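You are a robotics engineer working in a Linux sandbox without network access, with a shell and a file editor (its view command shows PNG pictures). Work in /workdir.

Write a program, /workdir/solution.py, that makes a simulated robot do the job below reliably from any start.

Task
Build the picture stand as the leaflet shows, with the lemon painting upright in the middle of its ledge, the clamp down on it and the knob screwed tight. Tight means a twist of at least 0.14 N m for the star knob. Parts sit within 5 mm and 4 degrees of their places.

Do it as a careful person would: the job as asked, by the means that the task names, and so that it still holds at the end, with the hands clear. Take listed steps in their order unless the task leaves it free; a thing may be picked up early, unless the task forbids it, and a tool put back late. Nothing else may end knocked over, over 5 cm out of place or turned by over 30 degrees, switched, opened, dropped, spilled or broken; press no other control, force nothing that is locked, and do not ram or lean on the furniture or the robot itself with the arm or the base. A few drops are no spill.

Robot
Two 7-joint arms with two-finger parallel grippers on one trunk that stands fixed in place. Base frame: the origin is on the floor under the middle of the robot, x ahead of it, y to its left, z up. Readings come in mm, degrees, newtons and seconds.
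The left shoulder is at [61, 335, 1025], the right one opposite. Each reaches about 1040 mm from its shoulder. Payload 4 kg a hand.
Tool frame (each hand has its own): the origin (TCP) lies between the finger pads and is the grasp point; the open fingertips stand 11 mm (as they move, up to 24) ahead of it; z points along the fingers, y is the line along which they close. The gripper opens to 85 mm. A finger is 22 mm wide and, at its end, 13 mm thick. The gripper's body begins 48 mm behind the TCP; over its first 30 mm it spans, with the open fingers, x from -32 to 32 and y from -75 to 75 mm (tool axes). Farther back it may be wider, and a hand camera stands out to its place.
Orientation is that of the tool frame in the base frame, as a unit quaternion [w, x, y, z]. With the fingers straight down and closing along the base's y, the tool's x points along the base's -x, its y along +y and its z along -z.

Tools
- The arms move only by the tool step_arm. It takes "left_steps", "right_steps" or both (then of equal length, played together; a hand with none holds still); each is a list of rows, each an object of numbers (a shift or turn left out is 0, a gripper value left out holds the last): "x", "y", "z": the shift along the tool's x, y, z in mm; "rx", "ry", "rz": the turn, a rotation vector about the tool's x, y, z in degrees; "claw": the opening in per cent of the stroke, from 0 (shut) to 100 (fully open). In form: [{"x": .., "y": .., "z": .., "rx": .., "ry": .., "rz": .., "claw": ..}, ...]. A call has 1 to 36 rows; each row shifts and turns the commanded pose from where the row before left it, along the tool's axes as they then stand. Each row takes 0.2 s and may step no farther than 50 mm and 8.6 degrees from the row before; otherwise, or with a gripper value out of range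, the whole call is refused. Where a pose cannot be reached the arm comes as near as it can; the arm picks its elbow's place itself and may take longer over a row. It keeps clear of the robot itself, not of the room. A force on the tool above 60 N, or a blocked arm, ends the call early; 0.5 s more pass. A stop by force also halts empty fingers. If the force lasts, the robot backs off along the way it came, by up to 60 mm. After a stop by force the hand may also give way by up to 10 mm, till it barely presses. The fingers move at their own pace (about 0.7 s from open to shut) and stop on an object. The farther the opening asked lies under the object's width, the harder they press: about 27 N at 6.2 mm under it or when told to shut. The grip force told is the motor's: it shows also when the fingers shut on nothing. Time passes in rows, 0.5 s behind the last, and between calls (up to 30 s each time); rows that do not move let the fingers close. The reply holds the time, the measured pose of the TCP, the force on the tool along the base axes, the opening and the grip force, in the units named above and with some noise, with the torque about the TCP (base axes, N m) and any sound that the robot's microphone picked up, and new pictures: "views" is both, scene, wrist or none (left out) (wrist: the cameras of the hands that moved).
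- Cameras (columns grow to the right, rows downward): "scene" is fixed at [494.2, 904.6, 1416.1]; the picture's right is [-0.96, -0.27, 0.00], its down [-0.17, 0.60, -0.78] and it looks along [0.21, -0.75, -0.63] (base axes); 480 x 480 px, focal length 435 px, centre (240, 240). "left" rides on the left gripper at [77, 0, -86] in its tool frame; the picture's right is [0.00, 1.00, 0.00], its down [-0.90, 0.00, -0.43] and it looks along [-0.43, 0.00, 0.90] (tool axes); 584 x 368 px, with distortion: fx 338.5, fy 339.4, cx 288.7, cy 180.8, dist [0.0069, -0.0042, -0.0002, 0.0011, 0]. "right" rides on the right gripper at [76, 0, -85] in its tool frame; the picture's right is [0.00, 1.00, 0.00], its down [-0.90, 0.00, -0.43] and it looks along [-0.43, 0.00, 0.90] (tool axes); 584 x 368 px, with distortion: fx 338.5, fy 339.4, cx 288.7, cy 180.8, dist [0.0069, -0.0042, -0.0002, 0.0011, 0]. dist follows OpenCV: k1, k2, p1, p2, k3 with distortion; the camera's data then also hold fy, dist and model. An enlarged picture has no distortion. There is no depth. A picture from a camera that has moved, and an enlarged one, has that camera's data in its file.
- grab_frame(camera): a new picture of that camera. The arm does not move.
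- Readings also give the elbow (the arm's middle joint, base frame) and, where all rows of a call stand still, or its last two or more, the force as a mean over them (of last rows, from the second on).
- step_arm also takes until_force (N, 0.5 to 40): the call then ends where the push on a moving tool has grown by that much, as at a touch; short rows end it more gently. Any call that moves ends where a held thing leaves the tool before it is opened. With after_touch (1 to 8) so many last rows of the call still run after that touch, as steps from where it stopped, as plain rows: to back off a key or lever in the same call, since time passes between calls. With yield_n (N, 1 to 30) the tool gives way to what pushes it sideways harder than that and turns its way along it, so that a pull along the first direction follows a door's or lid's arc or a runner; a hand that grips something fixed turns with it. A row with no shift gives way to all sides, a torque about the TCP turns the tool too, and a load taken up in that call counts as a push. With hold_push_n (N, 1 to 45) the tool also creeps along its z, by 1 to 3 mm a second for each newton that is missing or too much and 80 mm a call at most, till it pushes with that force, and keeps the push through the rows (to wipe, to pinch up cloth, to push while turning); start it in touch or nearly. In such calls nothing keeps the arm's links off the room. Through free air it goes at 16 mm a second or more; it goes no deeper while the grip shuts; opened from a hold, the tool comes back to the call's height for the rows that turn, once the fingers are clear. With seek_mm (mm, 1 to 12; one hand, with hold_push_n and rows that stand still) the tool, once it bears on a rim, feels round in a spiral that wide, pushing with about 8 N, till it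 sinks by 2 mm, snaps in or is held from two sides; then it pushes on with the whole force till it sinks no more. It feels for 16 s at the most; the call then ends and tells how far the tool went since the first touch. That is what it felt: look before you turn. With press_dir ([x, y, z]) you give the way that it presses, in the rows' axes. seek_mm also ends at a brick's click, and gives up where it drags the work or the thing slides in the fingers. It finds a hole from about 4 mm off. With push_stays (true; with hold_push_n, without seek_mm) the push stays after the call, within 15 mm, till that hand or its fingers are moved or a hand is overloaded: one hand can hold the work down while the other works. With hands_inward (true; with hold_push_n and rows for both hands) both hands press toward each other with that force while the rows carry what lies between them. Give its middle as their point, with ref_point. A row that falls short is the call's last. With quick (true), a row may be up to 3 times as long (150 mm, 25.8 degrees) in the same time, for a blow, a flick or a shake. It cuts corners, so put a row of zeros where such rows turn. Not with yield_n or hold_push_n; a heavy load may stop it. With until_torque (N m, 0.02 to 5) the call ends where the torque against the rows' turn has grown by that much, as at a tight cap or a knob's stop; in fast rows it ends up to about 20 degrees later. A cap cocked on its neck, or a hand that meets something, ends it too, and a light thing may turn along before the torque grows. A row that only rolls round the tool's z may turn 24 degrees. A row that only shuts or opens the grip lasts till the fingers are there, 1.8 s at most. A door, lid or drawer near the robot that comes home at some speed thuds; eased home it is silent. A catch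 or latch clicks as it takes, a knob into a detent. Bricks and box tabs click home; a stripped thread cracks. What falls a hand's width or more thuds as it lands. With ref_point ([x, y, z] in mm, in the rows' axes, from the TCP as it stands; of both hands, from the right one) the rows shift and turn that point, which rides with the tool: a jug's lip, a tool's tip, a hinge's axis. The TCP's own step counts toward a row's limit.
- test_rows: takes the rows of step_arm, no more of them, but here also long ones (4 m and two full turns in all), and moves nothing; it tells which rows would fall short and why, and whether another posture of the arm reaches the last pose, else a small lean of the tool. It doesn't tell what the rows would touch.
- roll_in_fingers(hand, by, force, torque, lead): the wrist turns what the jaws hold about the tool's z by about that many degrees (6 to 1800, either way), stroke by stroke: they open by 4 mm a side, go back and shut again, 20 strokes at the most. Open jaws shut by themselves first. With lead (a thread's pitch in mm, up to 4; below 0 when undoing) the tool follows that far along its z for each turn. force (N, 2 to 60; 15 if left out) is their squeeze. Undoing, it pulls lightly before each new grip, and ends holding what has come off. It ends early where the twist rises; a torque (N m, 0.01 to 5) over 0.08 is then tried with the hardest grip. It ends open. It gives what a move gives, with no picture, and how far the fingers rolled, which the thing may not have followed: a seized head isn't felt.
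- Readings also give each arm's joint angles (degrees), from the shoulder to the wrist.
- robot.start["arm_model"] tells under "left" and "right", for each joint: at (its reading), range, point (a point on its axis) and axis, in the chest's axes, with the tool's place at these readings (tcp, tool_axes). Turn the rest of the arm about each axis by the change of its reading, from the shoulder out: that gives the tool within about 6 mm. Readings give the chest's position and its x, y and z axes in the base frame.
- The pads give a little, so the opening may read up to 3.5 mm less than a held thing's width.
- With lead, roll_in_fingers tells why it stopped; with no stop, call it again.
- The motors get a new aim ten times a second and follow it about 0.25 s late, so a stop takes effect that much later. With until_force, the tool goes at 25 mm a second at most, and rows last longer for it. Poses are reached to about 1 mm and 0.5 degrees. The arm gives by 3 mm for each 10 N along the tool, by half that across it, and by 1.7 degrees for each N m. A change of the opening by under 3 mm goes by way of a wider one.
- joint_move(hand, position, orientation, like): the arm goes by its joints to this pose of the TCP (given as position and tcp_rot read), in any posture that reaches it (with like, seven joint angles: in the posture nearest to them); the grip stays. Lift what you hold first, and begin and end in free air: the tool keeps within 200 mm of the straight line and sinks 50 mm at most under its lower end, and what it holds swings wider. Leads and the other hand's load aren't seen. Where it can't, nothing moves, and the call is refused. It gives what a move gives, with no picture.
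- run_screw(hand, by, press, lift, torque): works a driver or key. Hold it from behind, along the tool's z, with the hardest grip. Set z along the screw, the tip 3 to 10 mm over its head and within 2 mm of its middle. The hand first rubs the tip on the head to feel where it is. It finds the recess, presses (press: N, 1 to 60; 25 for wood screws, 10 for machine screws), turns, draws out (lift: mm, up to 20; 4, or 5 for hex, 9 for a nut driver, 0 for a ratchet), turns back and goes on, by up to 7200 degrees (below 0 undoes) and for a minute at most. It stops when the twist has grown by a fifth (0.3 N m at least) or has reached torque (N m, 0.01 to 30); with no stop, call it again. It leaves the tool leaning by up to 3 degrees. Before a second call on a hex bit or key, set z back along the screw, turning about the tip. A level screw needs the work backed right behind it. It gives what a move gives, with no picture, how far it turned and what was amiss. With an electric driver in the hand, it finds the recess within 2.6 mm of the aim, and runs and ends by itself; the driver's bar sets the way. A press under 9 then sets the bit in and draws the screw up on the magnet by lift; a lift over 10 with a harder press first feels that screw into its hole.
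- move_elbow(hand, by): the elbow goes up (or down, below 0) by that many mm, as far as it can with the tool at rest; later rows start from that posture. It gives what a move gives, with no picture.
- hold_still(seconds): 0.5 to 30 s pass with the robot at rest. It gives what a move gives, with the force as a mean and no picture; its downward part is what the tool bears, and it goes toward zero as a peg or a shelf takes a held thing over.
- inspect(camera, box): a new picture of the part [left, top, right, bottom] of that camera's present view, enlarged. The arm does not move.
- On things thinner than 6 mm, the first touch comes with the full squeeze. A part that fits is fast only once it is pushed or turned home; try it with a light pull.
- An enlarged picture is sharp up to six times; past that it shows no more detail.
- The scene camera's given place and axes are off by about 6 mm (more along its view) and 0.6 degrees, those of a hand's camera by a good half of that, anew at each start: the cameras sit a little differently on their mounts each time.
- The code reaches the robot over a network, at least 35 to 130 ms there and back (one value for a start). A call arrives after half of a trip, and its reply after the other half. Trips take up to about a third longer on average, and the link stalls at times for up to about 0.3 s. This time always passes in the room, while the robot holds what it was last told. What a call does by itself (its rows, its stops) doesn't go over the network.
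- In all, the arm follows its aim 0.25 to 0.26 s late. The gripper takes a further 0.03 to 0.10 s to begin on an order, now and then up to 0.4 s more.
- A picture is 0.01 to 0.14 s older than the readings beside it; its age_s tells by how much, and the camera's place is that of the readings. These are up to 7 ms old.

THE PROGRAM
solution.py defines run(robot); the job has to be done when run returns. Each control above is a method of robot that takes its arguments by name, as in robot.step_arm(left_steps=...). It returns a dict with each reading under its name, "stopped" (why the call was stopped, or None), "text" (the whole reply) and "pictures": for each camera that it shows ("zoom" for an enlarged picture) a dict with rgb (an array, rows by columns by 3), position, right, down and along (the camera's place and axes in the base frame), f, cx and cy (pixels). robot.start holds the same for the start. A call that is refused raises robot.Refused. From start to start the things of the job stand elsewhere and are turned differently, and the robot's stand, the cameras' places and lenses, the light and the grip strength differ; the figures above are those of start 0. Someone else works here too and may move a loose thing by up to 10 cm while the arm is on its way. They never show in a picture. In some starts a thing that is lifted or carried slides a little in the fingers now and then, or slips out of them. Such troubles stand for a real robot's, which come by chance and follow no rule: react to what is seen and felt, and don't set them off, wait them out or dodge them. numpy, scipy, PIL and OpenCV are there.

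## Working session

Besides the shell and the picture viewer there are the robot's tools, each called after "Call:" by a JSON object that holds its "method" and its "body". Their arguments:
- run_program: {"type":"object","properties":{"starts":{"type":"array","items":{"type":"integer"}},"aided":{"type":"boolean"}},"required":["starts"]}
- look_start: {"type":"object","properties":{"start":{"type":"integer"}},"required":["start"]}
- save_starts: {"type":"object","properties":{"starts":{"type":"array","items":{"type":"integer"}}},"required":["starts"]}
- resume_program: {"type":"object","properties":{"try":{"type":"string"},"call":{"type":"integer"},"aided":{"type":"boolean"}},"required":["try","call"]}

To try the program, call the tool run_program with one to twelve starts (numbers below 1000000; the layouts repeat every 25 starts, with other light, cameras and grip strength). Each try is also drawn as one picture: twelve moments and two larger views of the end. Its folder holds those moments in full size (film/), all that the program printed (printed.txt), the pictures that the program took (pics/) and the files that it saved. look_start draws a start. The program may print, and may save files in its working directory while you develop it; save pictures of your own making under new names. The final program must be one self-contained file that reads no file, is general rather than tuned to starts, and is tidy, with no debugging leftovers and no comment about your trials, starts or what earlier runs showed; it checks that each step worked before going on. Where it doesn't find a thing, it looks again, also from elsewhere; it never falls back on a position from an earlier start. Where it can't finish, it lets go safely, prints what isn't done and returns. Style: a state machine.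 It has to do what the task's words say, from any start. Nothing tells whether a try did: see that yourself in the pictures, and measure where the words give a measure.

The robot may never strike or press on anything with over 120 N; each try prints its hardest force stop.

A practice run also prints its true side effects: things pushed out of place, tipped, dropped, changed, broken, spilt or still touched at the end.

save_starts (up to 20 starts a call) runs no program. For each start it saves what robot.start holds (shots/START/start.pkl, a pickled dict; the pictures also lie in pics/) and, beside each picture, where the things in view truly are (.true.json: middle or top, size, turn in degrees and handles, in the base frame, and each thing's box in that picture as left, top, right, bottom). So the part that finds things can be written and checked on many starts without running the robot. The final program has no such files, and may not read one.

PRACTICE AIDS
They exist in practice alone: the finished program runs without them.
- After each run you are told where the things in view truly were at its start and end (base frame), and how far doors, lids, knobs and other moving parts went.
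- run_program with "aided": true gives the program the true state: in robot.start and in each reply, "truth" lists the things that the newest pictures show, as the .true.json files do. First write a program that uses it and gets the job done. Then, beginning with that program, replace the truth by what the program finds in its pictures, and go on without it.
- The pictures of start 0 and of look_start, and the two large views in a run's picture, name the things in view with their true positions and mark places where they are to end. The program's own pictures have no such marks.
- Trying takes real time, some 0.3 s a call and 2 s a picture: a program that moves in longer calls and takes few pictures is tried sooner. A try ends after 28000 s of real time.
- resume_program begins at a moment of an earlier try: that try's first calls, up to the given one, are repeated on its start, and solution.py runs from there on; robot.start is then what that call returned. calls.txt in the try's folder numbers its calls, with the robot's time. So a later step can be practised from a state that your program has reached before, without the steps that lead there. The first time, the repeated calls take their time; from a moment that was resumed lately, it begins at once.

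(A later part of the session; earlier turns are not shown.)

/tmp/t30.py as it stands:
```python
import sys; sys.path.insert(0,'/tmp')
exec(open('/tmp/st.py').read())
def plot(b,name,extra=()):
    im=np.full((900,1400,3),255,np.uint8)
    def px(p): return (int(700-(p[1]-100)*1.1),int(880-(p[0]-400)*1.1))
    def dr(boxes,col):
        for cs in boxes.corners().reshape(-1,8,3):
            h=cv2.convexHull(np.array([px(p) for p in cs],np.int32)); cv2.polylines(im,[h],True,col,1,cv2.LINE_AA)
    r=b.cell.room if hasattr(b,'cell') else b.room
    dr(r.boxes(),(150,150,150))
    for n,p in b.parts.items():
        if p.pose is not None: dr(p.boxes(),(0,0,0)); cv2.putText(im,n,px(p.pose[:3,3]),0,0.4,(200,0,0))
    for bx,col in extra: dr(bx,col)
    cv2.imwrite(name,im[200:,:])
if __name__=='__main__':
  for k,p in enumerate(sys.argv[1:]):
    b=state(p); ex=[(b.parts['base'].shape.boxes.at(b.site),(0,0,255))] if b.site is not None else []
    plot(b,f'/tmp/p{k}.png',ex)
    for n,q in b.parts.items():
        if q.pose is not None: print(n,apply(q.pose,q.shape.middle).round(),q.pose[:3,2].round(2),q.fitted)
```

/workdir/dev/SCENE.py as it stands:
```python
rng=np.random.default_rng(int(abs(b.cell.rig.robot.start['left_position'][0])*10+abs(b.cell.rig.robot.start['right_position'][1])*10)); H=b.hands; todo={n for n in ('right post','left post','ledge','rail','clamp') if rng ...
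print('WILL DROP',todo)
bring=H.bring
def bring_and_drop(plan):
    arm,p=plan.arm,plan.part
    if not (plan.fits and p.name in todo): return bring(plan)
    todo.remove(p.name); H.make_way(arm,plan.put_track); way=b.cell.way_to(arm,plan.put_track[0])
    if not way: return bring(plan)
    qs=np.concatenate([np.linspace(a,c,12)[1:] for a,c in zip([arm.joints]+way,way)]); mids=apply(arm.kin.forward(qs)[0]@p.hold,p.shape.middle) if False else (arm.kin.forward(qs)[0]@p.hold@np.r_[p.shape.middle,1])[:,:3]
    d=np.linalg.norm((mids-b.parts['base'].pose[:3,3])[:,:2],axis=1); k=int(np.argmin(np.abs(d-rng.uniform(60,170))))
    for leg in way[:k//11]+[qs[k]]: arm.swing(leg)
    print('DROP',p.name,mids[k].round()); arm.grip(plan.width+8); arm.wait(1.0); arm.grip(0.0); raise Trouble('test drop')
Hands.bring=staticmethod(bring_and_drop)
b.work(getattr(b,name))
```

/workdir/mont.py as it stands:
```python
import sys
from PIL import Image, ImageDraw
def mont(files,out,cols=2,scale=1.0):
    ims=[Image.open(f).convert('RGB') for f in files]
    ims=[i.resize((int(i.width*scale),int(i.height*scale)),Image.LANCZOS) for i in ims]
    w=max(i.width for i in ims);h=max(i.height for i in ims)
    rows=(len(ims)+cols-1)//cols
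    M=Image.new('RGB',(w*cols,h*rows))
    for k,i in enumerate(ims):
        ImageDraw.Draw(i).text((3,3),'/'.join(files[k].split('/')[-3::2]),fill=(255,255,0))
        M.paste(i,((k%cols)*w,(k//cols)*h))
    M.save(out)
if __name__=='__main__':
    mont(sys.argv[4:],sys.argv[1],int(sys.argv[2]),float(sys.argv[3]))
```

Call:
{"method": "run_program", "body": {"starts": [12,13,15,16,20,21]}}

```text
start 12: the program ran to its end; ended at 1233 s after 517 calls; force stops 0; side effects: none; picture: runs/030_start12/film.png
truly, at the start (base frame, mm): stand base middle [693.0, -28.0, 766.0], turned -90.0 degrees; long mast middle [755.0, 170.0, 747.0], turned -79.0 degrees; side post middle [704.0, 252.0, 748.0], turned -86.0 degrees; side post middle [661.0, 315.0, 748.0], turned -92.0 degrees; canvas ledge middle [617.0, -312.0, 758.0], turned -94.0 degrees; top rail middle [712.0, 466.0, 749.0], turned -104.0 degrees; lemon painting middle [931.0, -258.0, 826.0], turned -106.0 degrees; canvas clamp middle [752.0, -237.0, 769.0], turned -100.0 degrees; star knob middle [723.0, -415.0, 761.0], turned -19.0 degrees; knob block middle [745.0, -345.0, 749.0], turned -90.0 degrees
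truly, at the end (base frame, mm): stand base middle [624.0, -33.0, 766.0], turned -90.0 degrees; long mast middle [628.0, -33.0, 900.0], turned -90.0 degrees; side post middle [614.0, 57.0, 847.0], turned -90.0 degrees; canvas ledge middle [864.0, -13.0, 756.0], turned -88.0 degrees; top rail middle [712.0, 466.0, 749.0], turned -104.0 degrees; lemon painting middle [931.0, -258.0, 826.0], turned -106.0 degrees; canvas clamp middle [752.0, -237.0, 769.0], turned -100.0 degrees
0.45 -0.9 ]
[445] t=1021 cpu=214 choose_move
[445] t=1021 cpu=217 rake ledge left cost 313 w 70 grasp [ 30. -28. -30.] [ 0.5 -0.8  0.4] [821.  21.]
    [450] confirm ledge 637 0.83 0.79 [ 0.1  0.2  0.1 -0.   0.1 -0.1]
    [452] confirm ledge 360 0.82 0.62 [-0.2  0.1  0.1 -0.  -0.   0. ]
    [454] confirm ledge 256 0.87 0.85 [-0.4 -0.1 -0.1 -0.  -0.   0. ]
[456] t=1058 cpu=218 search
    [467] confirm base 4113 0.77 0.74 [ 0.6 -0.3 -0.  -0.   0.   0. ]
    [467] confirm rail 155 0.78 0.77 [ 0.4  0.2 -0.  -0.   0.  -0.3]
    [467] confirm painting 113 0.91 0.88 [-0.8 -1.3  0.   0.2 -0.  -0.1]
    [467] confirm clamp 1231 0.57 0.51 [-0.2  0.   0.4  0.   0.4 -0. ]
    ledge [0.67, 0.44]
    tumbled ledge []
    [467] found ledge [863. -13. 756.] up [ 0.    0.45 -0.9 ]
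[467] t=1077 cpu=238 choose_move
[467] t=1077 cpu=242 rake ledge right cost 318 w 70 grasp [-26. -26. -29.] [-0.4 -0.8  0.4] [822. -48.]
    [471] confirm ledge 688 0.81 0.8 [-0.   0.1  0.   0.  -0.   0.1]
    [473] confirm ledge 375 0.84 0.75 [-0.1 -0.1 -0.   0.   0.  -0. ]
    [475] confirm ledge 270 0.87 0.85 [ 0.2 -0.2 -0.1  0.   0.  -0. ]
[477] t=1122 cpu=242 search
    [489] confirm base 4225 0.77 0.75 [-0.8  0.5 -0.  -0.   0.  -0. ]
    [489] confirm painting 1142 0.87 0.84 [ 0.8  1.1 -0.  -0.2  0.   0. ]
    [489] confirm clamp 1186 0.57 0.53 [-0.2  0.  -0.2  0.  -0.1 -0. ]
    [489] confirm block 89 0.44 0.35 [ 0.1 -0.2 -0.   0.  -0.   0.1]
    ledge [0.78, 0.52]
    [489] found ledge [865. -13. 756.] up [ 0.    0.45 -0.9 ]
[489] t=1144 cpu=248 choose_move
[489] t=1144 cpu=251 rake ledge left cost 317 w 70 grasp [ 31. -28. -30.] [ 0.5 -0.8  0.4] [823.  21.]
    [494] confirm ledge 625 0.83 0.82 [-0.1  0.5  0.3 -0.   0.  -0.1]
    [496] confirm ledge 369 0.82 0.62 [ 0.  -0.1 -0.  -0.  -0.   0. ]
    [498] confirm ledge 256 0.87 0.85 [ 0.1 -0.1 -0.  -0.  -0.   0. ]
[501] t=1182 cpu=252 search
    [512] confirm base 4109 0.76 0.74 [ 0.7 -0.4 -0.  -0.   0.   0. ]
    [512] confirm rail 155 0.79 0.78 [-0.2 -0.1 -0.  -0.  -0.   0.1]
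    [512] confirm painting 119 0.93 0.92 [-0.8 -0.8  0.   0.1 -0.  -0. ]
    [512] confirm clamp 1193 0.57 0.52 [-0.1  0.   0.2  0.   0.  -0. ]
    ledge [0.62, 0.43]
    tumbled ledge []
    [512] found ledge [865. -13. 756.] up [ 0.    0.45 -0.9 ]
[512] t=1201 cpu=274 choose_move
No way to go on with the ledge
[512] t=1201 cpu=278 give_up
Not done: fitting the ledge, fitting the rail, fitting the painting, fitting the clamp, fitting the knob, tightening the knob

start 13: the program ran to its end; ended at 1220 s after 536 calls; force stops 0; side effects: none; picture: runs/030_start13/film.png
truly, at the start (base frame, mm): stand base middle [689.0, -75.0, 766.0], turned -89.0 degrees; long mast middle [719.0, 134.0, 747.0], turned -92.0 degrees; side post middle [713.0, 196.0, 748.0], turned -87.0 degrees; side post middle [731.0, 275.0, 748.0], turned -98.0 degrees; canvas ledge middle [604.0, -384.0, 758.0], turned -83.0 degrees; top rail middle [652.0, 417.0, 749.0], turned -64.0 degrees; lemon painting middle [922.0, -326.0, 826.0], turned -81.0 degrees; canvas clamp middle [860.0, -151.0, 769.0], turned 57.0 degrees; star knob middle [741.0, -265.0, 761.0], turned 69.0 degrees; knob block middle [745.0, -395.0, 749.0], turned -90.0 degrees
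truly, at the end (base frame, mm): stand base middle [624.0, -51.0, 766.0], turned -97.0 degrees; long mast middle [627.0, -51.0, 900.0], turned -97.0 degrees; side post middle [605.0, -139.0, 847.0], turned -97.0 degrees; side post middle [626.0, 39.0, 847.0], turned -97.0 degrees; canvas ledge middle [592.0, -47.0, 806.0], turned -97.0 degrees; top rail middle [634.0, -52.0, 926.0], turned -97.0 degrees; lemon painting middle [922.0, -326.0, 826.0], turned -81.0 degrees; canvas clamp middle [860.0, -153.0, 769.0], turned 57.0 degrees; star knob middle [741.0, -265.0, 761.0], turned 69.0 degrees
=1037 cpu=323 carry
   [466 joint_move] STOP stopped (right hand): the held thing left the tool; the commanded pose is now the measured one
Trouble: the right arm was stopped on its way: stopped (right hand): the held thing left the tool; the commanded pose is now the measured one
[466] t=1038 cpu=323 recover
[467] t=1040 cpu=323 search
    [478] confirm base 601 0.77 0.76 [ 0.3  0.3 -0.   0.  -0.   0.1]
    [478] confirm painting 44 0.82 0.78 [ 0.  -1.3  0.  -3.6 -0.   0. ]
    [478] confirm clamp 584 0.62 0.6 [ 0.3 -0.   0.2 -0.   0.6  0. ]
    [478] confirm knob 54 0.69 0.62 [-0.5 -0.3  0.  -0.   0.   0.5]
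    rail [0.9]
    [478] found rail [609. 310. 749.] up [-0. -0.  1.]
[478] t=1062 cpu=325 choose_move
[478] t=1062 cpu=326 take rail right cost 35 w 28 grasp [-48.   0.  27.] [ 0.7  0.  -0.7] fits
    [482] confirm rail 343 0.79 0.67 [ 1.3  0.3 -0.  -0.  -0.  -0. ]
    [484] confirm rail 257 0.75 0.72 [ 0.1  0.3 -0.  -0.  -0.   0.1]
    [486] confirm rail 162 0.62 0.58 [-0.7 -0.5  0.   0.  -0.  -0.3]
[490] t=1083 cpu=326 carry
    [493] base 0.84 [ 0.4 -0.5 -0.1]; ledge 220 0.68 0.62 [-0.3 0.4 0. -0.1 -0. -0.4]
[497] t=1103 cpu=327 insert
    [501] base 0.74 [-1. -0.3 0.1]; ledge 1257 0.57 0.51 [-0.5 0.4 0.  0.3 -0.1 0. ]; HELD rail 1292 0.66 0.50 d[-0.5 0.  0.9 0.1 0.2 0.3] at[ -1.  0.9 158.6 -0.2 -0.2 -0.2]
    [505] base 0.73 [0.2 0.2 0. ]; ledge 1274 0.57 0.51 [-0.5 0.4 0.  0.3 -0.1 0. ]; HELD rail 1278 0.64 0.51 d[-0.  0.  0.3 0.1 0.  0.1] at[ -0.3  3.6 134.7 -0.5  0.1  0. ]
    at rail 106.6 False [-0.8 -0.2 -0.1]
    at rail 28.3 False [-0.7  0.  -0.4]
    at rail 26.0 False [ 0.  -0.8 -1.3]
    [518] base 0.75 [-0.1 0.1 -0.1]; ledge 2682 0.60 0.51 [ 0.2 0.6 -0.1 0.1 -0.1 -0. ]; HELD rail 2524 0.54 0.53 d[ 0.3 -0.2 -1.3 -0.2 0.1 0.1] at[ 2.6 3.3 26.6 -0.8 -0.  0.2]
    at rail 12.4 False [-0.8  0.  -1.3]
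    at rail 5.1 False [ 0.   0.3 -0.3]
    at rail 1.1 True [-1.3 -0.4  1.7]
    [527] base 0.74 [-0.4 0.4 -0.1]; left post 542 0.37 0.36 [ 0. -0.2 0. -1.  0. -0.1]; ledge 1082 0.62 0.53 [-0.1 0.6 0.1 -0.5 -0. -0.1]; HELD rail 1367 0.54 0.51 d[-0.2 -0.  0.3 0.1 1. -0. ] at[-0.  2.7 0.1 -1.1 -0.1 -0.3]
    [533] base 0.73 [ 0. -0.1 -0. ]; left post 377 0.30 0.28 [ 0. -0.2 0. -1.  0. -0.1]; rail 898 0.61 0.49 [-1.2 2.6 0.1 -0.4 0.3 -0.1]
    seated rail [2.9 0.5]
[533] t=1181 cpu=355 choose_move
No way to go on with the painting
[533] t=1181 cpu=384 give_up
Not done: fitting the painting, fitting the clamp, fitting the knob, tightening the knob

start 15: the program ran to its end; ended at 1553 s after 742 calls; force stops 0; side effects: none; picture: runs/030_start15/film.png
truly, at the start (base frame, mm): stand base middle [663.0, 38.0, 766.0], turned -91.0 degrees; long mast middle [739.0, 233.0, 747.0], turned -91.0 degrees; side post middle [645.0, 289.0, 748.0], turned -98.0 degrees; side post middle [775.0, 380.0, 748.0], turned -61.0 degrees; canvas ledge middle [674.0, -180.0, 758.0], turned 168.0 degrees; top rail middle [726.0, 472.0, 749.0], turned -1.0 degrees; lemon painting middle [899.0, -238.0, 826.0], turned -72.0 degrees; canvas clamp middle [900.0, 48.0, 769.0], turned 167.0 degrees; star knob middle [646.0, -284.0, 761.0], turned 126.0 degrees
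truly, at the end (base frame, mm): stand base middle [663.0, 38.0, 766.0], turned -91.0 degrees; long mast middle [667.0, 38.0, 900.0], turned -91.0 degrees; side post middle [657.0, 128.0, 847.0], turned -91.0 degrees; canvas ledge middle [632.0, 38.0, 806.0], turned -91.0 degrees; top rail middle [674.0, 38.0, 926.0], turned 89.0 degrees; lemon painting middle [639.0, 38.0, 882.0], turned -91.0 degrees; canvas clamp middle [927.0, 64.0, 769.0], turned 173.0 degrees; star knob middle [646.0, -284.0, 761.0], turned 126.0 degrees
rail 107.2 False [-0.5 -0.3 -0.9]
    at rail 32.7 False [-0.5 -0.4  0.1]
    at rail 25.6 False [-1.7 -0.5  1. ]
    [663] base 0.80 [-0.4 -0.5 0. ]; ledge 1529 0.59 0.51 [ 0.3 0.7 -0.1 0.  0.1 0.1]; HELD rail 2673 0.75 0.73 d[-0.  0.2 -0.3 -0.2 -0.1 -0.3] at[ 0.7 3.2 26.5 -0.9 -0.3 -0.1]
    at rail 10.1 False [-0.7  1.  -0.1]
    at rail 3.9 False [-0.2 -0.6 -1. ]
    at rail 0.1 False [ 0.9 -0.3  1.9]
    [671] base 0.75 [-0.2 0.1 -0. ]; ledge 816 0.60 0.55 [ 0.3 0.8 -0.1 0.1 0.  0.1]; HELD rail 1302 0.75 0.74 d[ 0.  0.1 0.2 -0.1 0. -0. ] at[ 0.1 2.5 -0.2 -0.4 0. -0.1]
    [677] base 0.77 [0.2 0. 0. ]; rail 947 0.73 0.71 [ 0.4 2.9 0.3 -0.4 -0.1 -0. ]
    seated rail [2.9 0.4]
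[677] t=1418 cpu=394 choose_move
[677] t=1418 cpu=413 draw_near painting right cost 56 w 17 grasp [ -0.   0. 169.] [ 0.  0. -1.] [ 866. -251.]
    [680] confirm painting 477 0.87 0.77 [ 0.6 -3.   0.  -0.3 -0.  -1.6]
    [682] confirm painting 382 0.94 0.93 [ 0.5 -0.5  0.  -0.1  0.   0.1]
    [684] confirm painting 283 0.92 0.92 [ 0.9 -0.2  0.   0.1  0.   0. ]
    [700] confirm painting 432 0.91 0.9 [-2.1  0.3  0.   4.3  0.   0. ]
[700] t=1479 cpu=413 choose_move
[700] t=1479 cpu=414 take painting right cost 81 w 17 grasp [ 85.   0. 170.] [-0.5  0.  -0.9] fits
    [704] confirm painting 257 0.96 0.96 [-1.4  0.2 -0.   0.1  0.   0. ]
    [706] confirm painting 258 0.93 0.93 [ 0.1  0.5 -0.   0.2  0.   0. ]
    [708] confirm painting 257 0.91 0.9 [ 0.1  0.7 -0.1  0.3 -0.  -0. ]
[711] t=1504 cpu=414 carry
    [714] base 0.85 [-0.1 1.1 0. ]; rail 374 0.70 0.69 [ 0.3 2.3 0.5 -0.3 -0.2 -0.1]
[717] t=1515 cpu=416 insert
    [721] base 0.79 [ 0.4 -0.7 0. ]; rail 431 0.64 0.54 [ 0.3 2.9 -0.2 -0.2 0. -0. ]; HELD painting 900 0.93 0.92 d[ 2.5 0.1 -0.1 0.1 -4.8 0.1] at[ 12. -31.2 35.1 -0.2 -4.6  0.1]
    [725] base 0.70 [-0.1 0.2 -0.1]; rail 331 0.66 0.65 [ 0.4 2.8 -0.1 -0.6 0. -0.1]; HELD painting 920 0.94 0.93 d[ 0.  0.1 0.  0.  0.1 -0.2] at[ 1.1 -4.9 31.4 0.1 0.1 0.6]
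    at painting 3.5 False [ 1.   0.  -0.9]
    at painting 0.3 False [0.4 0.2 3. ]
    [732] base 0.75 [-0.1 -0.1 0. ]; rail 301 0.58 0.56 [ 0.2 2.9 -0.1 -0.6 0. -0.2]; HELD painting 630 0.90 0.84 d[-0.3 0.  0.2 -0.1 -0.1 -0.1] at[0.9 0.3 0. 0.2 0. 0.6]
    [738] base 0.68 [-0. -0.1 -0. ]; painting 893 0.95 0.91 [ 1.1 0.9 -0.1 -1.2 -0.  0.4]
    seated painting [1.4 1.3]
[738] t=1539 cpu=420 choose_move
No way to go on with the clamp
[738] t=1539 cpu=421 give_up
Not done: fitting the clamp, fitting the knob, tightening the knob

start 16: the program ran to its end; ended at 1615 s after 695 calls; force stops 0; side effects: none; picture: runs/030_start16/film.png
truly, at the start (base frame, mm): stand base middle [611.0, 14.0, 766.0], turned -88.0 degrees; long mast middle [654.0, 190.0, 747.0], turned -93.0 degrees; side post middle [612.0, 260.0, 748.0], turned -91.0 degrees; side post middle [646.0, 297.0, 748.0], turned -90.0 degrees; canvas ledge middle [737.0, -215.0, 758.0], turned 176.0 degrees; top rail middle [759.0, 441.0, 749.0], turned 62.0 degrees; lemon painting middle [937.0, -183.0, 826.0], turned -91.0 degrees; canvas clamp middle [777.0, -30.0, 769.0], turned -16.0 degrees; star knob middle [548.0, -198.0, 761.0], turned 125.0 degrees; knob block middle [695.0, -345.0, 749.0], turned -90.0 degrees
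truly, at the end (base frame, mm): stand base middle [607.0, 15.0, 766.0], turned -89.0 degrees; long mast middle [611.0, 13.0, 900.0], turned -89.0 degrees; side post middle [601.0, -76.0, 847.0], turned 91.0 degrees; side post middle [597.0, 104.0, 847.0], turned -89.0 degrees; canvas ledge middle [576.0, 13.0, 806.0], turned -89.0 degrees; top rail middle [618.0, 13.0, 926.0], turned -89.0 degrees; lemon painting middle [584.0, 13.0, 881.0], turned -89.0 degrees; canvas clamp middle [616.0, 12.0, 980.0], turned -88.0 degrees; star knob middle [604.0, 11.0, 996.0], turned 79.0 degrees
 0.  0.  0.1 0.1] at[-0.4 4.5 96.3 -0.7 0.1 0.1]
    at clamp 69.8 False [-0.4 -0.3 -0.6]
    at clamp 2.7 False [ 0.  -0.3 -1.3]
    at clamp 0.2 False [ 0.5 -0.1  3.1]
    [609] base 0.92 [-0.3 -0. -0. ]; painting 244 0.85 0.73 [-0.1 -0.1 0. -1.6 -0. -0.2]; HELD clamp 956 0.62 0.57 d[ 0.4 0. -0.2 0.1 0.2 -0. ] at[ 0.4 1.2 -0.2 -1.2 -0.  0. ]
    [615] base 0.93 [0.2 0.1 0. ]; clamp 852 0.66 0.55 [ 0.1 2.2 -0.6 -2.2 0.1 0.2]
    seated clamp [2.2 2.2]
[615] t=1298 cpu=313 choose_move
[615] t=1298 cpu=314 take knob right cost 27 w 27 grasp [-0.  0. 54.] [ 0.  0. -1.] fits
    [619] confirm knob 205 0.71 0.68 [ 0.1 -0.3 -0.   0.  -0.   0.4]
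    [621] confirm knob 217 0.7 0.69 [-0.1  0.1 -0.   0.   0.   0. ]
    [623] confirm knob 234 0.56 0.47 [ 0.3 -0.1 -0.  -0.   0.  -0.1]
[627] t=1318 cpu=314 carry
    [632] base 0.63 [-1. -0.6 -0.1]; clamp 488 0.55 0.52 [ 0.4 2.1 -0.1 -1.4 -0.2 -0.1]
[637] t=1343 cpu=316 start_thread
    [641] base 0.68 [1.1 0.6 0. ]; clamp 1248 0.66 0.58 [ 0.6 2.2 -0.4 -1.9 -0. -0. ]; HELD knob 486 0.59 0.35 d[-0.6 0.  0.3 0.2 -0.2 -0. ] at[  1.   0.6  31.5  0.1  -0. -119.9]
    [647] base 0.65 [-0.8 -0.3 -0. ]; clamp 1294 0.63 0.56 [ 0.8 2.6 -0.5 -1.5 -0.1 0.1]; HELD knob 479 0.52 0.33 d[ 0.4 0.  0. -0.2 0.3 0.1] at[ 3.2 0.6 4.4 -2.  0.2 45. ]
    [652] base 0.65 [0.2 0.1 0. ]; clamp 1318 0.64 0.58 [ 0.7 2.5 -0.5 -1.5 -0.1 0.1]; HELD knob 479 0.54 0.38 d[-0.3 0. -0.1 -0.1 0.1 0.1] at[ 0.3 -0.5 -0.1 -1.8 0.7 45.1]
    touch False -4.1 [ 0.4  0.3 -1. ]
    turned -8.3 [-2.4  1.   1.7]
    [661] base 0.66 [0.1 0. 0.1]; clamp 1205 0.65 0.60 [-0.2 3.2 -0.5 -1.3 -0.1 0. ]; HELD knob 467 0.61 0.38 d[ 1.3 -0. -0.2 -0. -2.1 0.1] at[-0.3 -0.7 -8.6 -3.  2.9 84.4]
    pull False -4.6 [0.7 0.2 0.3]
[662] t=1406 cpu=340 tighten
    [665] base 0.66 [-0. 0. -0.]; knob 605 0.62 0.57 [-0.3 -0.1 -9.1 -1.4 0.7 24.1]
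    [671] base 0.64 [-0.6 0.1 0. ]; knob 579 0.64 0.62 [ 0.1 -0.2 -11.2 -0.9  0.8 55.5]
    height -7.14 None
    [677] base 0.65 [0.6 0. 0. ]; knob 563 0.67 0.65 [ 0.4 -0.1 -13.4 -1.  1.1 55.5]
    height -9.72 None
   [679 roll_in_fingers] STOP the twist at the wrist rose to the torque asked for
    [683] base 0.58 [ 1.2 -0.1 -0.1]; knob 571 0.66 0.65 [ 2.7 -0.1 -14.1 -1.6  0.2 -14.2]
    height -10.41 the twist at the wrist rose to the torque asked for
[684] t=1592 cpu=348 choose_move
[684] t=1592 cpu=348 finish
    [690] base 0.79 [0.1 0.3 0.2]; knob 341 0.62 0.54 [ 2.8 -0.1 -14.2 -1.6  0.2 -14.2]
The stand is built and the knob is tight

start 20: the program ran to its end; ended at 1219 s after 573 calls; force stops 0; side effects: teasel clamp on the floor; picture: runs/030_start20/film.png
truly, at the start (base frame, mm): stand base middle [680.0, 106.0, 766.0], turned -97.0 degrees; long mast middle [665.0, 291.0, 747.0], turned -88.0 degrees; side post middle [636.0, 343.0, 748.0], turned -90.0 degrees; side post middle [625.0, 422.0, 748.0], turned -95.0 degrees; canvas ledge middle [567.0, -300.0, 758.0], turned 117.0 degrees; top rail middle [729.0, 484.0, 749.0], turned -174.0 degrees; lemon painting middle [804.0, -226.0, 826.0], turned -78.0 degrees; canvas clamp middle [542.0, -103.0, 769.0], turned 119.0 degrees; star knob middle [696.0, -360.0, 761.0], turned -164.0 degrees; knob block middle [695.0, -245.0, 749.0], turned -90.0 degrees; painting rest middle [804.0, -226.0, 751.0], turned -78.0 degrees
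truly, at the end (base frame, mm): stand base middle [625.0, 102.0, 766.0], turned -83.0 degrees; long mast middle [629.0, 103.0, 900.0], turned -83.0 degrees; side post middle [605.0, 191.0, 847.0], turned -83.0 degrees; canvas ledge middle [594.0, 98.0, 806.0], turned -82.0 degrees; top rail middle [635.0, 103.0, 926.0], turned 97.0 degrees; lemon painting middle [601.0, 99.0, 882.0], turned -82.0 degrees; canvas clamp middle [-64.0, 433.0, 29.0], turned 134.0 degrees; star knob middle [696.0, -360.0, 761.0], turned -164.0 degrees
0.75 [ 0.3 -0.4 0. ]; left post 70 0.22 0.22 [-0. -0.2 0. -0.9 -0.  0. ]; rail 454 0.70 0.68 [ 0.4 2.8 -0. -0.2 -0. -0. ]; HELD painting 924 0.95 0.92 d[-0. -0.  0.2 -0.1 -0.1 -0.3] at[ -0.2 -30.7 39.6 -0.2  0.1  0.2]
    [416] base 0.72 [-0.1 -0.2 0. ]; rail 376 0.71 0.69 [ 0.6 2.7 -0.1 -0.6 -0. -0. ]; HELD painting 1043 0.93 0.91 d[-0.1 -0.  0.1 -0.1 0.  0. ] at[ 0.6 -3.7 30.7 -0.  0. -0.4]
    at painting 2.9 False [ 0.7 -0.1 -1.9]
    at painting 0.4 True [ 0.  -0.6  0.1]
    [423] base 0.76 [0.1 0.2 0. ]; rail 342 0.71 0.69 [ 0.6 2.7 0. -0.6 0. -0. ]; HELD painting 713 0.91 0.84 d[-0.2 -0.  0.2 0. -0.1 0.1] at[ 0.6 -0.3 0.  0.1 0.  0.1]
    [429] base 0.67 [-0.3 0.  0. ]; painting 985 0.83 0.76 [ 0.6 0.3 0.1 -1.8 0.1 0.1]
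    seated painting [0.7 1.8]
[429] t=851 cpu=180 choose_move
[429] t=851 cpu=183 take clamp left cost 13 w 50 grasp [ 0. -9. 36.] [ 0.   0.7 -0.7] fits
    [438] confirm clamp 382 0.6 0.59 [-0.2  0.  -0.2 -0.   0.   0. ]
    [440] confirm clamp 341 0.74 0.67 [ 0.1  0.   0.   0.  -0.1 -0. ]
    [442] confirm clamp 278 0.64 0.54 [-0.2 -0.  -0.9  0.   0.5 -0. ]
[446] t=892 cpu=184 carry
DROP clamp [ 558.   17. 1039.]
   [448] heard thud
Trouble: test drop
[450] t=900 cpu=186 recover
[451] t=901 cpu=186 search
    [457] base 0.78 [-0.2 -0.  0. ]; painting 1476 0.90 0.86 [ 0.5 1.2 -0.1 -1.  0.  0.6]
    [457] confirm clamp 986 0.19 0.17 [639.28 100.96 975.16 -10.53   9.24 -82.18]
    [467] confirm base 1122 0.83 0.79 [ 0.1  0.1 -0.  -0.   0.   0. ]
    clamp [0.25, 0.25, 0.16]
    tumbled clamp []
    [500] confirm base 4153 0.67 0.61 [-0.1 -0.6 -0.  -0.   0.  -0. ]
    [500] confirm knob 669 0.64 0.58 [-0.  -0.1 -0.  -0.   0.  -0.1]
    [500] confirm block 1011 0.63 0.59 [ 0.8 -0.   0.  -0.  -0.  -0.2]
    clamp [0.21, 0.15, 0.12, 0.16, 0.15, 0.13, 0.18, 0.12, 0.2, 0.18]
    [533] confirm base 4328 0.68 0.65 [ 0.4  0.1 -0.  -0.   0.   0. ]
    [533] confirm knob 801 0.66 0.65 [-0.  -0.2 -0.  -0.  -0.   0.3]
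    [533] confirm block 1175 0.57 0.52 [-0.3 -0.   0.  -0.  -0.   0.1]
    clamp [0.17, 0.17, 0.16, 0.17, 0.15, 0.15, 0.14, 0.16, 0.17, 0.12]
    [568] confirm base 4639 0.68 0.61 [-0.3 -0.1 -0.   0.   0.  -0. ]
    [568] confirm knob 573 0.68 0.65 [-0.   0.1 -0.  -0.  -0.   1. ]
    [568] confirm block 975 0.65 0.61 [ 0.1  0.3  0.   0.  -0.  -0.3]
    clamp [0.19, 0.14, 0.16, 0.2, 0.17, 0.23, 0.14, 0.18, 0.18, 0.17]
Cannot find the clamp
[568] t=1206 cpu=236 give_up
Not done: fitting the clamp, fitting the knob, tightening the knob

start 21: the program ran to its end; ended at 550 s after 251 calls; force stops 0; side effects: none; picture: runs/030_start21/film.png
truly, at the start (base frame, mm): stand base middle [665.0, 39.0, 766.0], turned -179.0 degrees; long mast middle [653.0, 184.0, 747.0], turned -91.0 degrees; side post middle [731.0, 288.0, 748.0], turned -96.0 degrees; side post middle [652.0, 387.0, 748.0], turned -95.0 degrees; canvas ledge middle [554.0, -280.0, 758.0], turned -81.0 degrees; top rail middle [702.0, 453.0, 749.0], turned -172.0 degrees; lemon painting middle [850.0, -203.0, 826.0], turned -117.0 degrees; canvas clamp middle [727.0, -117.0, 769.0], turned -120.0 degrees; star knob middle [657.0, -403.0, 761.0], turned 115.0 degrees; knob block middle [695.0, -295.0, 749.0], turned -90.0 degrees
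truly, at the end (base frame, mm): stand base middle [630.0, -2.0, 766.0], turned -90.0 degrees; long mast middle [633.0, -2.0, 900.0], turned -90.0 degrees; side post middle [766.0, 93.0, 765.0], turned 180.0 degrees; side post middle [621.0, -92.0, 847.0], turned -90.0 degrees; canvas ledge middle [554.0, -280.0, 758.0], turned -81.0 degrees; top rail middle [702.0, 453.0, 749.0], turned -172.0 degrees; lemon painting middle [850.0, -203.0, 826.0], turned -117.0 degrees; canvas clamp middle [586.0, -453.0, 769.0], turned -150.0 degrees; star knob middle [657.0, -403.0, 761.0], turned 115.0 degrees
74] base 0.72 [-0.5 -0.3 -0. ]; mast 480 0.64 0.64 [-0. -0.3 0. -1.1 -0.  0.7]
[179] t=391 cpu=138 insert
    [183] base 0.68 [ 0.4 0.4 -0. ]; mast 736 0.70 0.67 [ 0. -0.2 0. -0.9 0.1 0.5]; HELD right post 685 0.74 0.71 d[ 0.4 -0.1 0.8 0.1 -0.  0.1] at[-0.  0.2 60.4 -0.2 0.  0.2]
    [192] base 0.68 [ 0.3 -0.1 0. ]; mast 1107 0.72 0.60 [ 0. -0.2 0.1 -0.9 -0.  0.5]; HELD right post 1411 0.61 0.61 d[-0.6 0. -0.  0.  0.1 -0. ] at[-0.6 -0.7 35.2 -0.2 -0.  0.2]
    at right post 21.0 False [ 0.3  0.7 -0.6]
    at right post 4.6 False [ 0.8  1.8 -0.1]
    at right post 0.2 True [1.6 0.5 0.6]
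    [200] base 0.67 [-0.3 -0. -0. ]; mast 709 0.77 0.66 [ 0. -0.2 0.1 -1.  0. -0.1]; HELD right post 781 0.51 0.49 d[-0.6 0.1 0.1 0.1 0.4 -0.2] at[ 0.6 0.6 -0.2 0.3 -0.1 0.2]
    [206] base 0.72 [0.3 0. 0. ]; right post 798 0.52 0.48 [ 0.6 0.1 0.2 -0.8 -0.1 0. ]
    seated right post [0.7 0.8]
[206] t=433 cpu=150 choose_move
[206] t=433 cpu=151 take left post left cost 44 w 20 grasp [  0. -20.  95.] [0.  1.  0.3] fits
    [213] confirm left post 425 0.78 0.62 [ 0.2  0.  -0.3  0.  -0.5  0. ]
    [215] confirm left post 368 0.76 0.67 [-0.  0. -0.  0. -0.  0.]
    [217] confirm left post 296 0.76 0.72 [-0.2  0.  -0.  -0.   0.1  0. ]
[221] t=468 cpu=156 carry
DROP left post [644. 107. 900.]
Trouble: test drop
[230] t=485 cpu=156 recover
[231] t=487 cpu=156 search
    [237] base 0.77 [ 0.2 -0.5 -0. ]; right post 918 0.64 0.48 [-0.1 -0.2 -0.3 -1. -0. -0.3]
    [237] confirm left post 1031 0.1 0.08 [605.34  89.15 766.53  -9.81   9.93 -89.68]
    [247] confirm base 4032 0.69 0.66 [-0.2  0.4 -0.   0.  -0.   0. ]
    [247] confirm ledge 241 0.72 0.64 [-0.7 -0.1 -0.  -0.  -0.  -0.8]
    [247] confirm rail 736 0.66 0.56 [-0.4 -0.5  0.   0.   0.   0.1]
    [247] confirm painting 436 0.68 0.56 [-0.   0.2  0.   2.5 -0.  -0.2]
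    [247] confirm knob 294 0.49 0.4 [ 0.2  1.5 -0.  -0.  -0.   5. ]
    [247] confirm block 177 0.45 0.37 [-0.1  1.1  0.  -0.  -0.  -0.2]
    left post [0.18, 0.25, 0.18, 0.16, 0.18, 0.13]
    tumbled left post [0.76, 0.75, 0.75, 0.75, 0.75, 0.74, 0.74, 0.7, 0.7, 0.69, 0.69, 0.63, 0.55, 0.51, 0.5, 0.5, 0.5, 0.5, 0.5, 0.5, 0.49, 0.48, 0.48, 0.47, 0.47, 0.45, 0.45]
    [247] found left post [766.  93. 764.] up [ 0.97 -0.12 -0.19]
[247] t=521 cpu=174 choose_move
No way to go on with the left post
[247] t=521 cpu=175 give_up
Not done: fitting the left post, fitting the ledge, fitting the rail, fitting the painting, fitting the clamp, fitting the knob, tightening the knob
```

```bash
cd /workdir; mv dev/SCENE.py dev/SCENE_drop.txt; for s in 12 13 15 16 20 21; do echo "== $s"; grep -E "^\[[0-9]+\].* (take|rake|draw_near) |DROP|found|Trouble|No way" runs/030_start$s/printed.txt | grep -v "test drop" | sed -E 's/ t=[0-9]+ cpu=[0-9]+//; s/grasp \[[^]]*\] \[[^]]*\]//; s/ +/ /g; s/\. / /g; s/cost //' | cut -c1-70 | tr '\n' '|'; echo; done; export OPENBLAS_NUM_THREADS=1; python3 /tmp/t30.py runs/030_start12/s_choose_move_512.pkl runs/030_start13/s_choose_move_533.pkl runs/030_start15/s_choose_move_738.pkl runs/030_start21/s_choose_move_247.pkl >/dev/null; python3 mont.py /tmp/m.png 2 0.6 /tmp/p0.png /tmp/p1.png /tmp/p2.png /tmp/p3.png
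```

```text
== 12
WILL DROP {'ledge', 'left post', 'right post', 'rail'}|[33] take base right 5 w 52 [624 -33.]|[63] take mast left 41 w 28 fits|Trouble: the mast is no longer where it was| [82] found mast [702 180 747.] up [-0 -1 -0.]|[82] take mast left 27 w 28 fits|[127] take right post left 27 w 20 fits|DROP right post [ 605 30 1002.]| [165] found right post [759 47 765.] up [ 0.09 -0.97 -0.22]|[165] take right post left 52 w 20 fits| [184 joint_move] REFUSED it found no way there; nothing moved| [185 joint_move] REFUSED it found no way there; nothing moved|[214] take left post left 38 w 20 fits|DROP left post [648 129 873.]| [245] found left post [723 191 748.] up [-0 -1 0.]|[245] take left post left 39 w 20 fits|[293] take ledge left 23 w 52 fits|DROP ledge [ 716 -25 1076.]| [333] found ledge [862 -11 756.] up [ 0 0.45 -0.9 ]|[333] rake ledge left 263 w 70 [821 23.]| [355] found ledge [862 -11 756.] up [ 0 0.45 -0.9 ]|[355] rake ledge right 269 w 70 [821 -46.]| [378] found ledge [862 -12 756.] up [-0 0.45 -0.9 ]|[378] rake ledge left 285 w 70 [821 23.]| [400] found ledge [863 -11 756.] up [ 0 0.45 -0.9 ]|[400] rake ledge right 285 w 70 [822 -46.]| [422] found ledge [863 -12 756.] up [-0 0.45 -0.9 ]|[422] rake ledge right 303 w 70 [822 -47.]| [445] found ledge [863 -14 756.] up [ 0 0.45 -0.9 ]|[445] rake ledge left 313 w 70 [821 21.]| [467] found ledge [863 -13 756.] up [ 0 0.45 -0.9 ]|[467] rake ledge right 318 w 70 [822 -48.]| [489] found ledge [865 -13 756.] up [ 0 0.45 -0.9 ]|[489] rake ledge left 317 w 70 [823 21.]| [512] found ledge [865 -13 756.] up [ 0 0.45 -0.9 ]|No way to go on with the ledge|
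== 13
WILL DROP {'rail', 'clamp', 'ledge'}|[32] take base left 4 w 52 [624 -53.]|[61] take mast left 43 w 28 fits|[109] take right post left 28 w 20 fits|[158] take left post left 41 w 20 fits|[209] take ledge right 52 w 52 fits|DROP ledge [ 675 -97 1090.]| [249] found ledge [ 778 -104 762.] up [ 0.14 0.09 -0.99]|[249] take ledge left 38 w 52 [664 235.]|[284] take ledge left 17 w 52 [650 261.]|[314] take ledge left 44 w 52 [646 259.]|[352] take ledge right 17 w 52 fits|[397] take rail left 27 w 28 [634 322.]|Trouble: the fingers stand at 0 mm on the rail|Trouble: the right arm was stopped on its way: stopped (left hand): th| [422] found rail [694 438 749.] up [-0 -0 1.]|[422] take rail left 30 w 28 [634 322.]|[451] take rail right 29 w 28 fits|Trouble: the right arm was stopped on its way: stopped (right hand): t| [478] found rail [609 310 749.] up [-0 -0 1.]|[478] take rail right 35 w 28 fits|No way to go on with the painting|
== 15
WILL DROP {'left post', 'ledge', 'clamp'}|[33] take mast left 34 w 28 fits|[85] take right post left 26 w 20 fits|Trouble: the right post did not come up| [112] found right post [642 285 748.] up [-0 -1 0.]| [144] found clamp [900 48 769.] up [-0 -1 0.]|[144] take right post left 28 w 20 fits|[189] take left post left 45 w 20 fits|Trouble: the left post did not come up| [218] found left post [778 377 748.] up [ 0 -1 0.]|[218] take left post left 49 w 20 fits|Trouble: the left post did not come up| [241] found left post [779 377 748.] up [ 0 -1 0.]|[241] take left post left 51 w 20 fits|DROP left post [681 148 907.]| [277] found left post [789 119 767.] up [ 0.96 0.08 -0.25]|[277] take left post left 38 w 16 [574 313.]|[307] take left post left 32 w 16 fits|[353] take ledge right 37 w 52 [ 671 -469.]|[388] take ledge right 21 w 52 fits|DROP ledge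 [ 707 -43 1077.]| [429] found ledge [866 -18 756.] up [ 0 0.45 -0.9 ]| [429] found clamp [927 64 769.] up [-0 -1 0.]|[429] take ledge right 33 w 52 [ 694 -439.]|[459] take ledge right 25 w 52 [ 592 -282.]|[487] take ledge left 38 w 52 [671 360.]|[522] take ledge left 16 w 52 fits|[568] take rail left 87 w 28 fits|Trouble: the rail did not come up| [594] found rail [727 471 749.] up [-0 0 1.]|[594] take rail left 90 w 28 fits|Trouble: the left arm was stopped on its way: stopped (left hand): the| [621] found rail [733 251 754.] up [-0 1 -0.]|[621] take rail left 23 w 18 fits|[677] draw_near painting right 56 w 17 [ 866 -251.]|[700] take painting right 81 w 17 fits|No way to go on with the clamp|
== 16
WILL DROP {'rail', 'right post', 'ledge'}|[33] take mast left 49 w 28 fits|[79] take right post left 89 w 20 [657 553.]|[115] take right post left 26 w 20 fits|DROP right post [553 165 938.]| [145] found right post [606 210 748.] up [ 0 -1 0.]|[145] take right post left 25 w 20 fits|[190] take left post left 53 w 20 fits|[238] take ledge right 31 w 52 [ 594 -337.]|[267] take ledge left 15 w 52 fits|DROP ledge [ 639 -128 1059.]| [297] found ledge [ 794 -132 758.] up [0 0 1.]|[297] take clamp right 38 w 50 [562 288.]| [311 joint_move] REFUSED it found no way there; nothing moved|[327] take ledge left 59 w 52 fits| [349 joint_move] REFUSED it found no way there; nothing moved|[379] take rail left 43 w 28 fits|DROP rail [ 704 45 1035.]| [419] found rail [742 99 749.] up [-0 0 1.]|[419] take rail right 102 w 28 [ 582 -295.]|[451] take rail right 77 w 28 fits|[509] draw_near painting right 62 w 17 [ 902 -183.]|[534] take painting right 81 w 17 fits|[573] take clamp left 16 w 50 fits|[615] take knob right 27 w 27 fits|
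== 20
WILL DROP {'right post', 'clamp'}|[32] take base right 3 w 52 [625 103.]|[59] take mast left 57 w 28 fits|[104] take right post left 30 w 20 fits|DROP right post [576 233 952.]| [135] found right post [783 160 746.] up [-0.03 -1 0 ]|[135] take right post left 114 w 20 fits| [150 joint_move] REFUSED it found no way there; nothing moved| [152 joint_move] REFUSED it found no way there; nothing moved|[182] take left post left 65 w 20 fits|[229] take ledge right 37 w 52 [ 598 -237.]|[264] take ledge left 21 w 52 fits|[309] take rail left 43 w 28 fits|[363] draw_near painting right 27 w 17 [ 804 -226.]|[386] take painting left 58 w 17 fits|[429] take clamp left 13 w 50 fits|DROP clamp [ 558 17 1039.]|
== 21
WILL DROP {'rail', 'left post', 'clamp'}|[32] take clamp left 39 w 50 [556 259.]|Trouble: the clamp is no longer where it was| [47] found clamp [ 666 -174 769.] up [ 0 -1 -0.]|[47] take clamp right 36 w 50 [ 574 -433.]|[77] take base right 10 w 52 [630 -1.]|[110] take mast left 42 w 28 fits|[156] take right post left 27 w 20 fits|[206] take left post left 44 w 20 fits|DROP left post [644 107 900.]| [247] found left post [766 93 764.] up [ 0.97 -0.12 -0.19]|No way to go on with the left post|
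```

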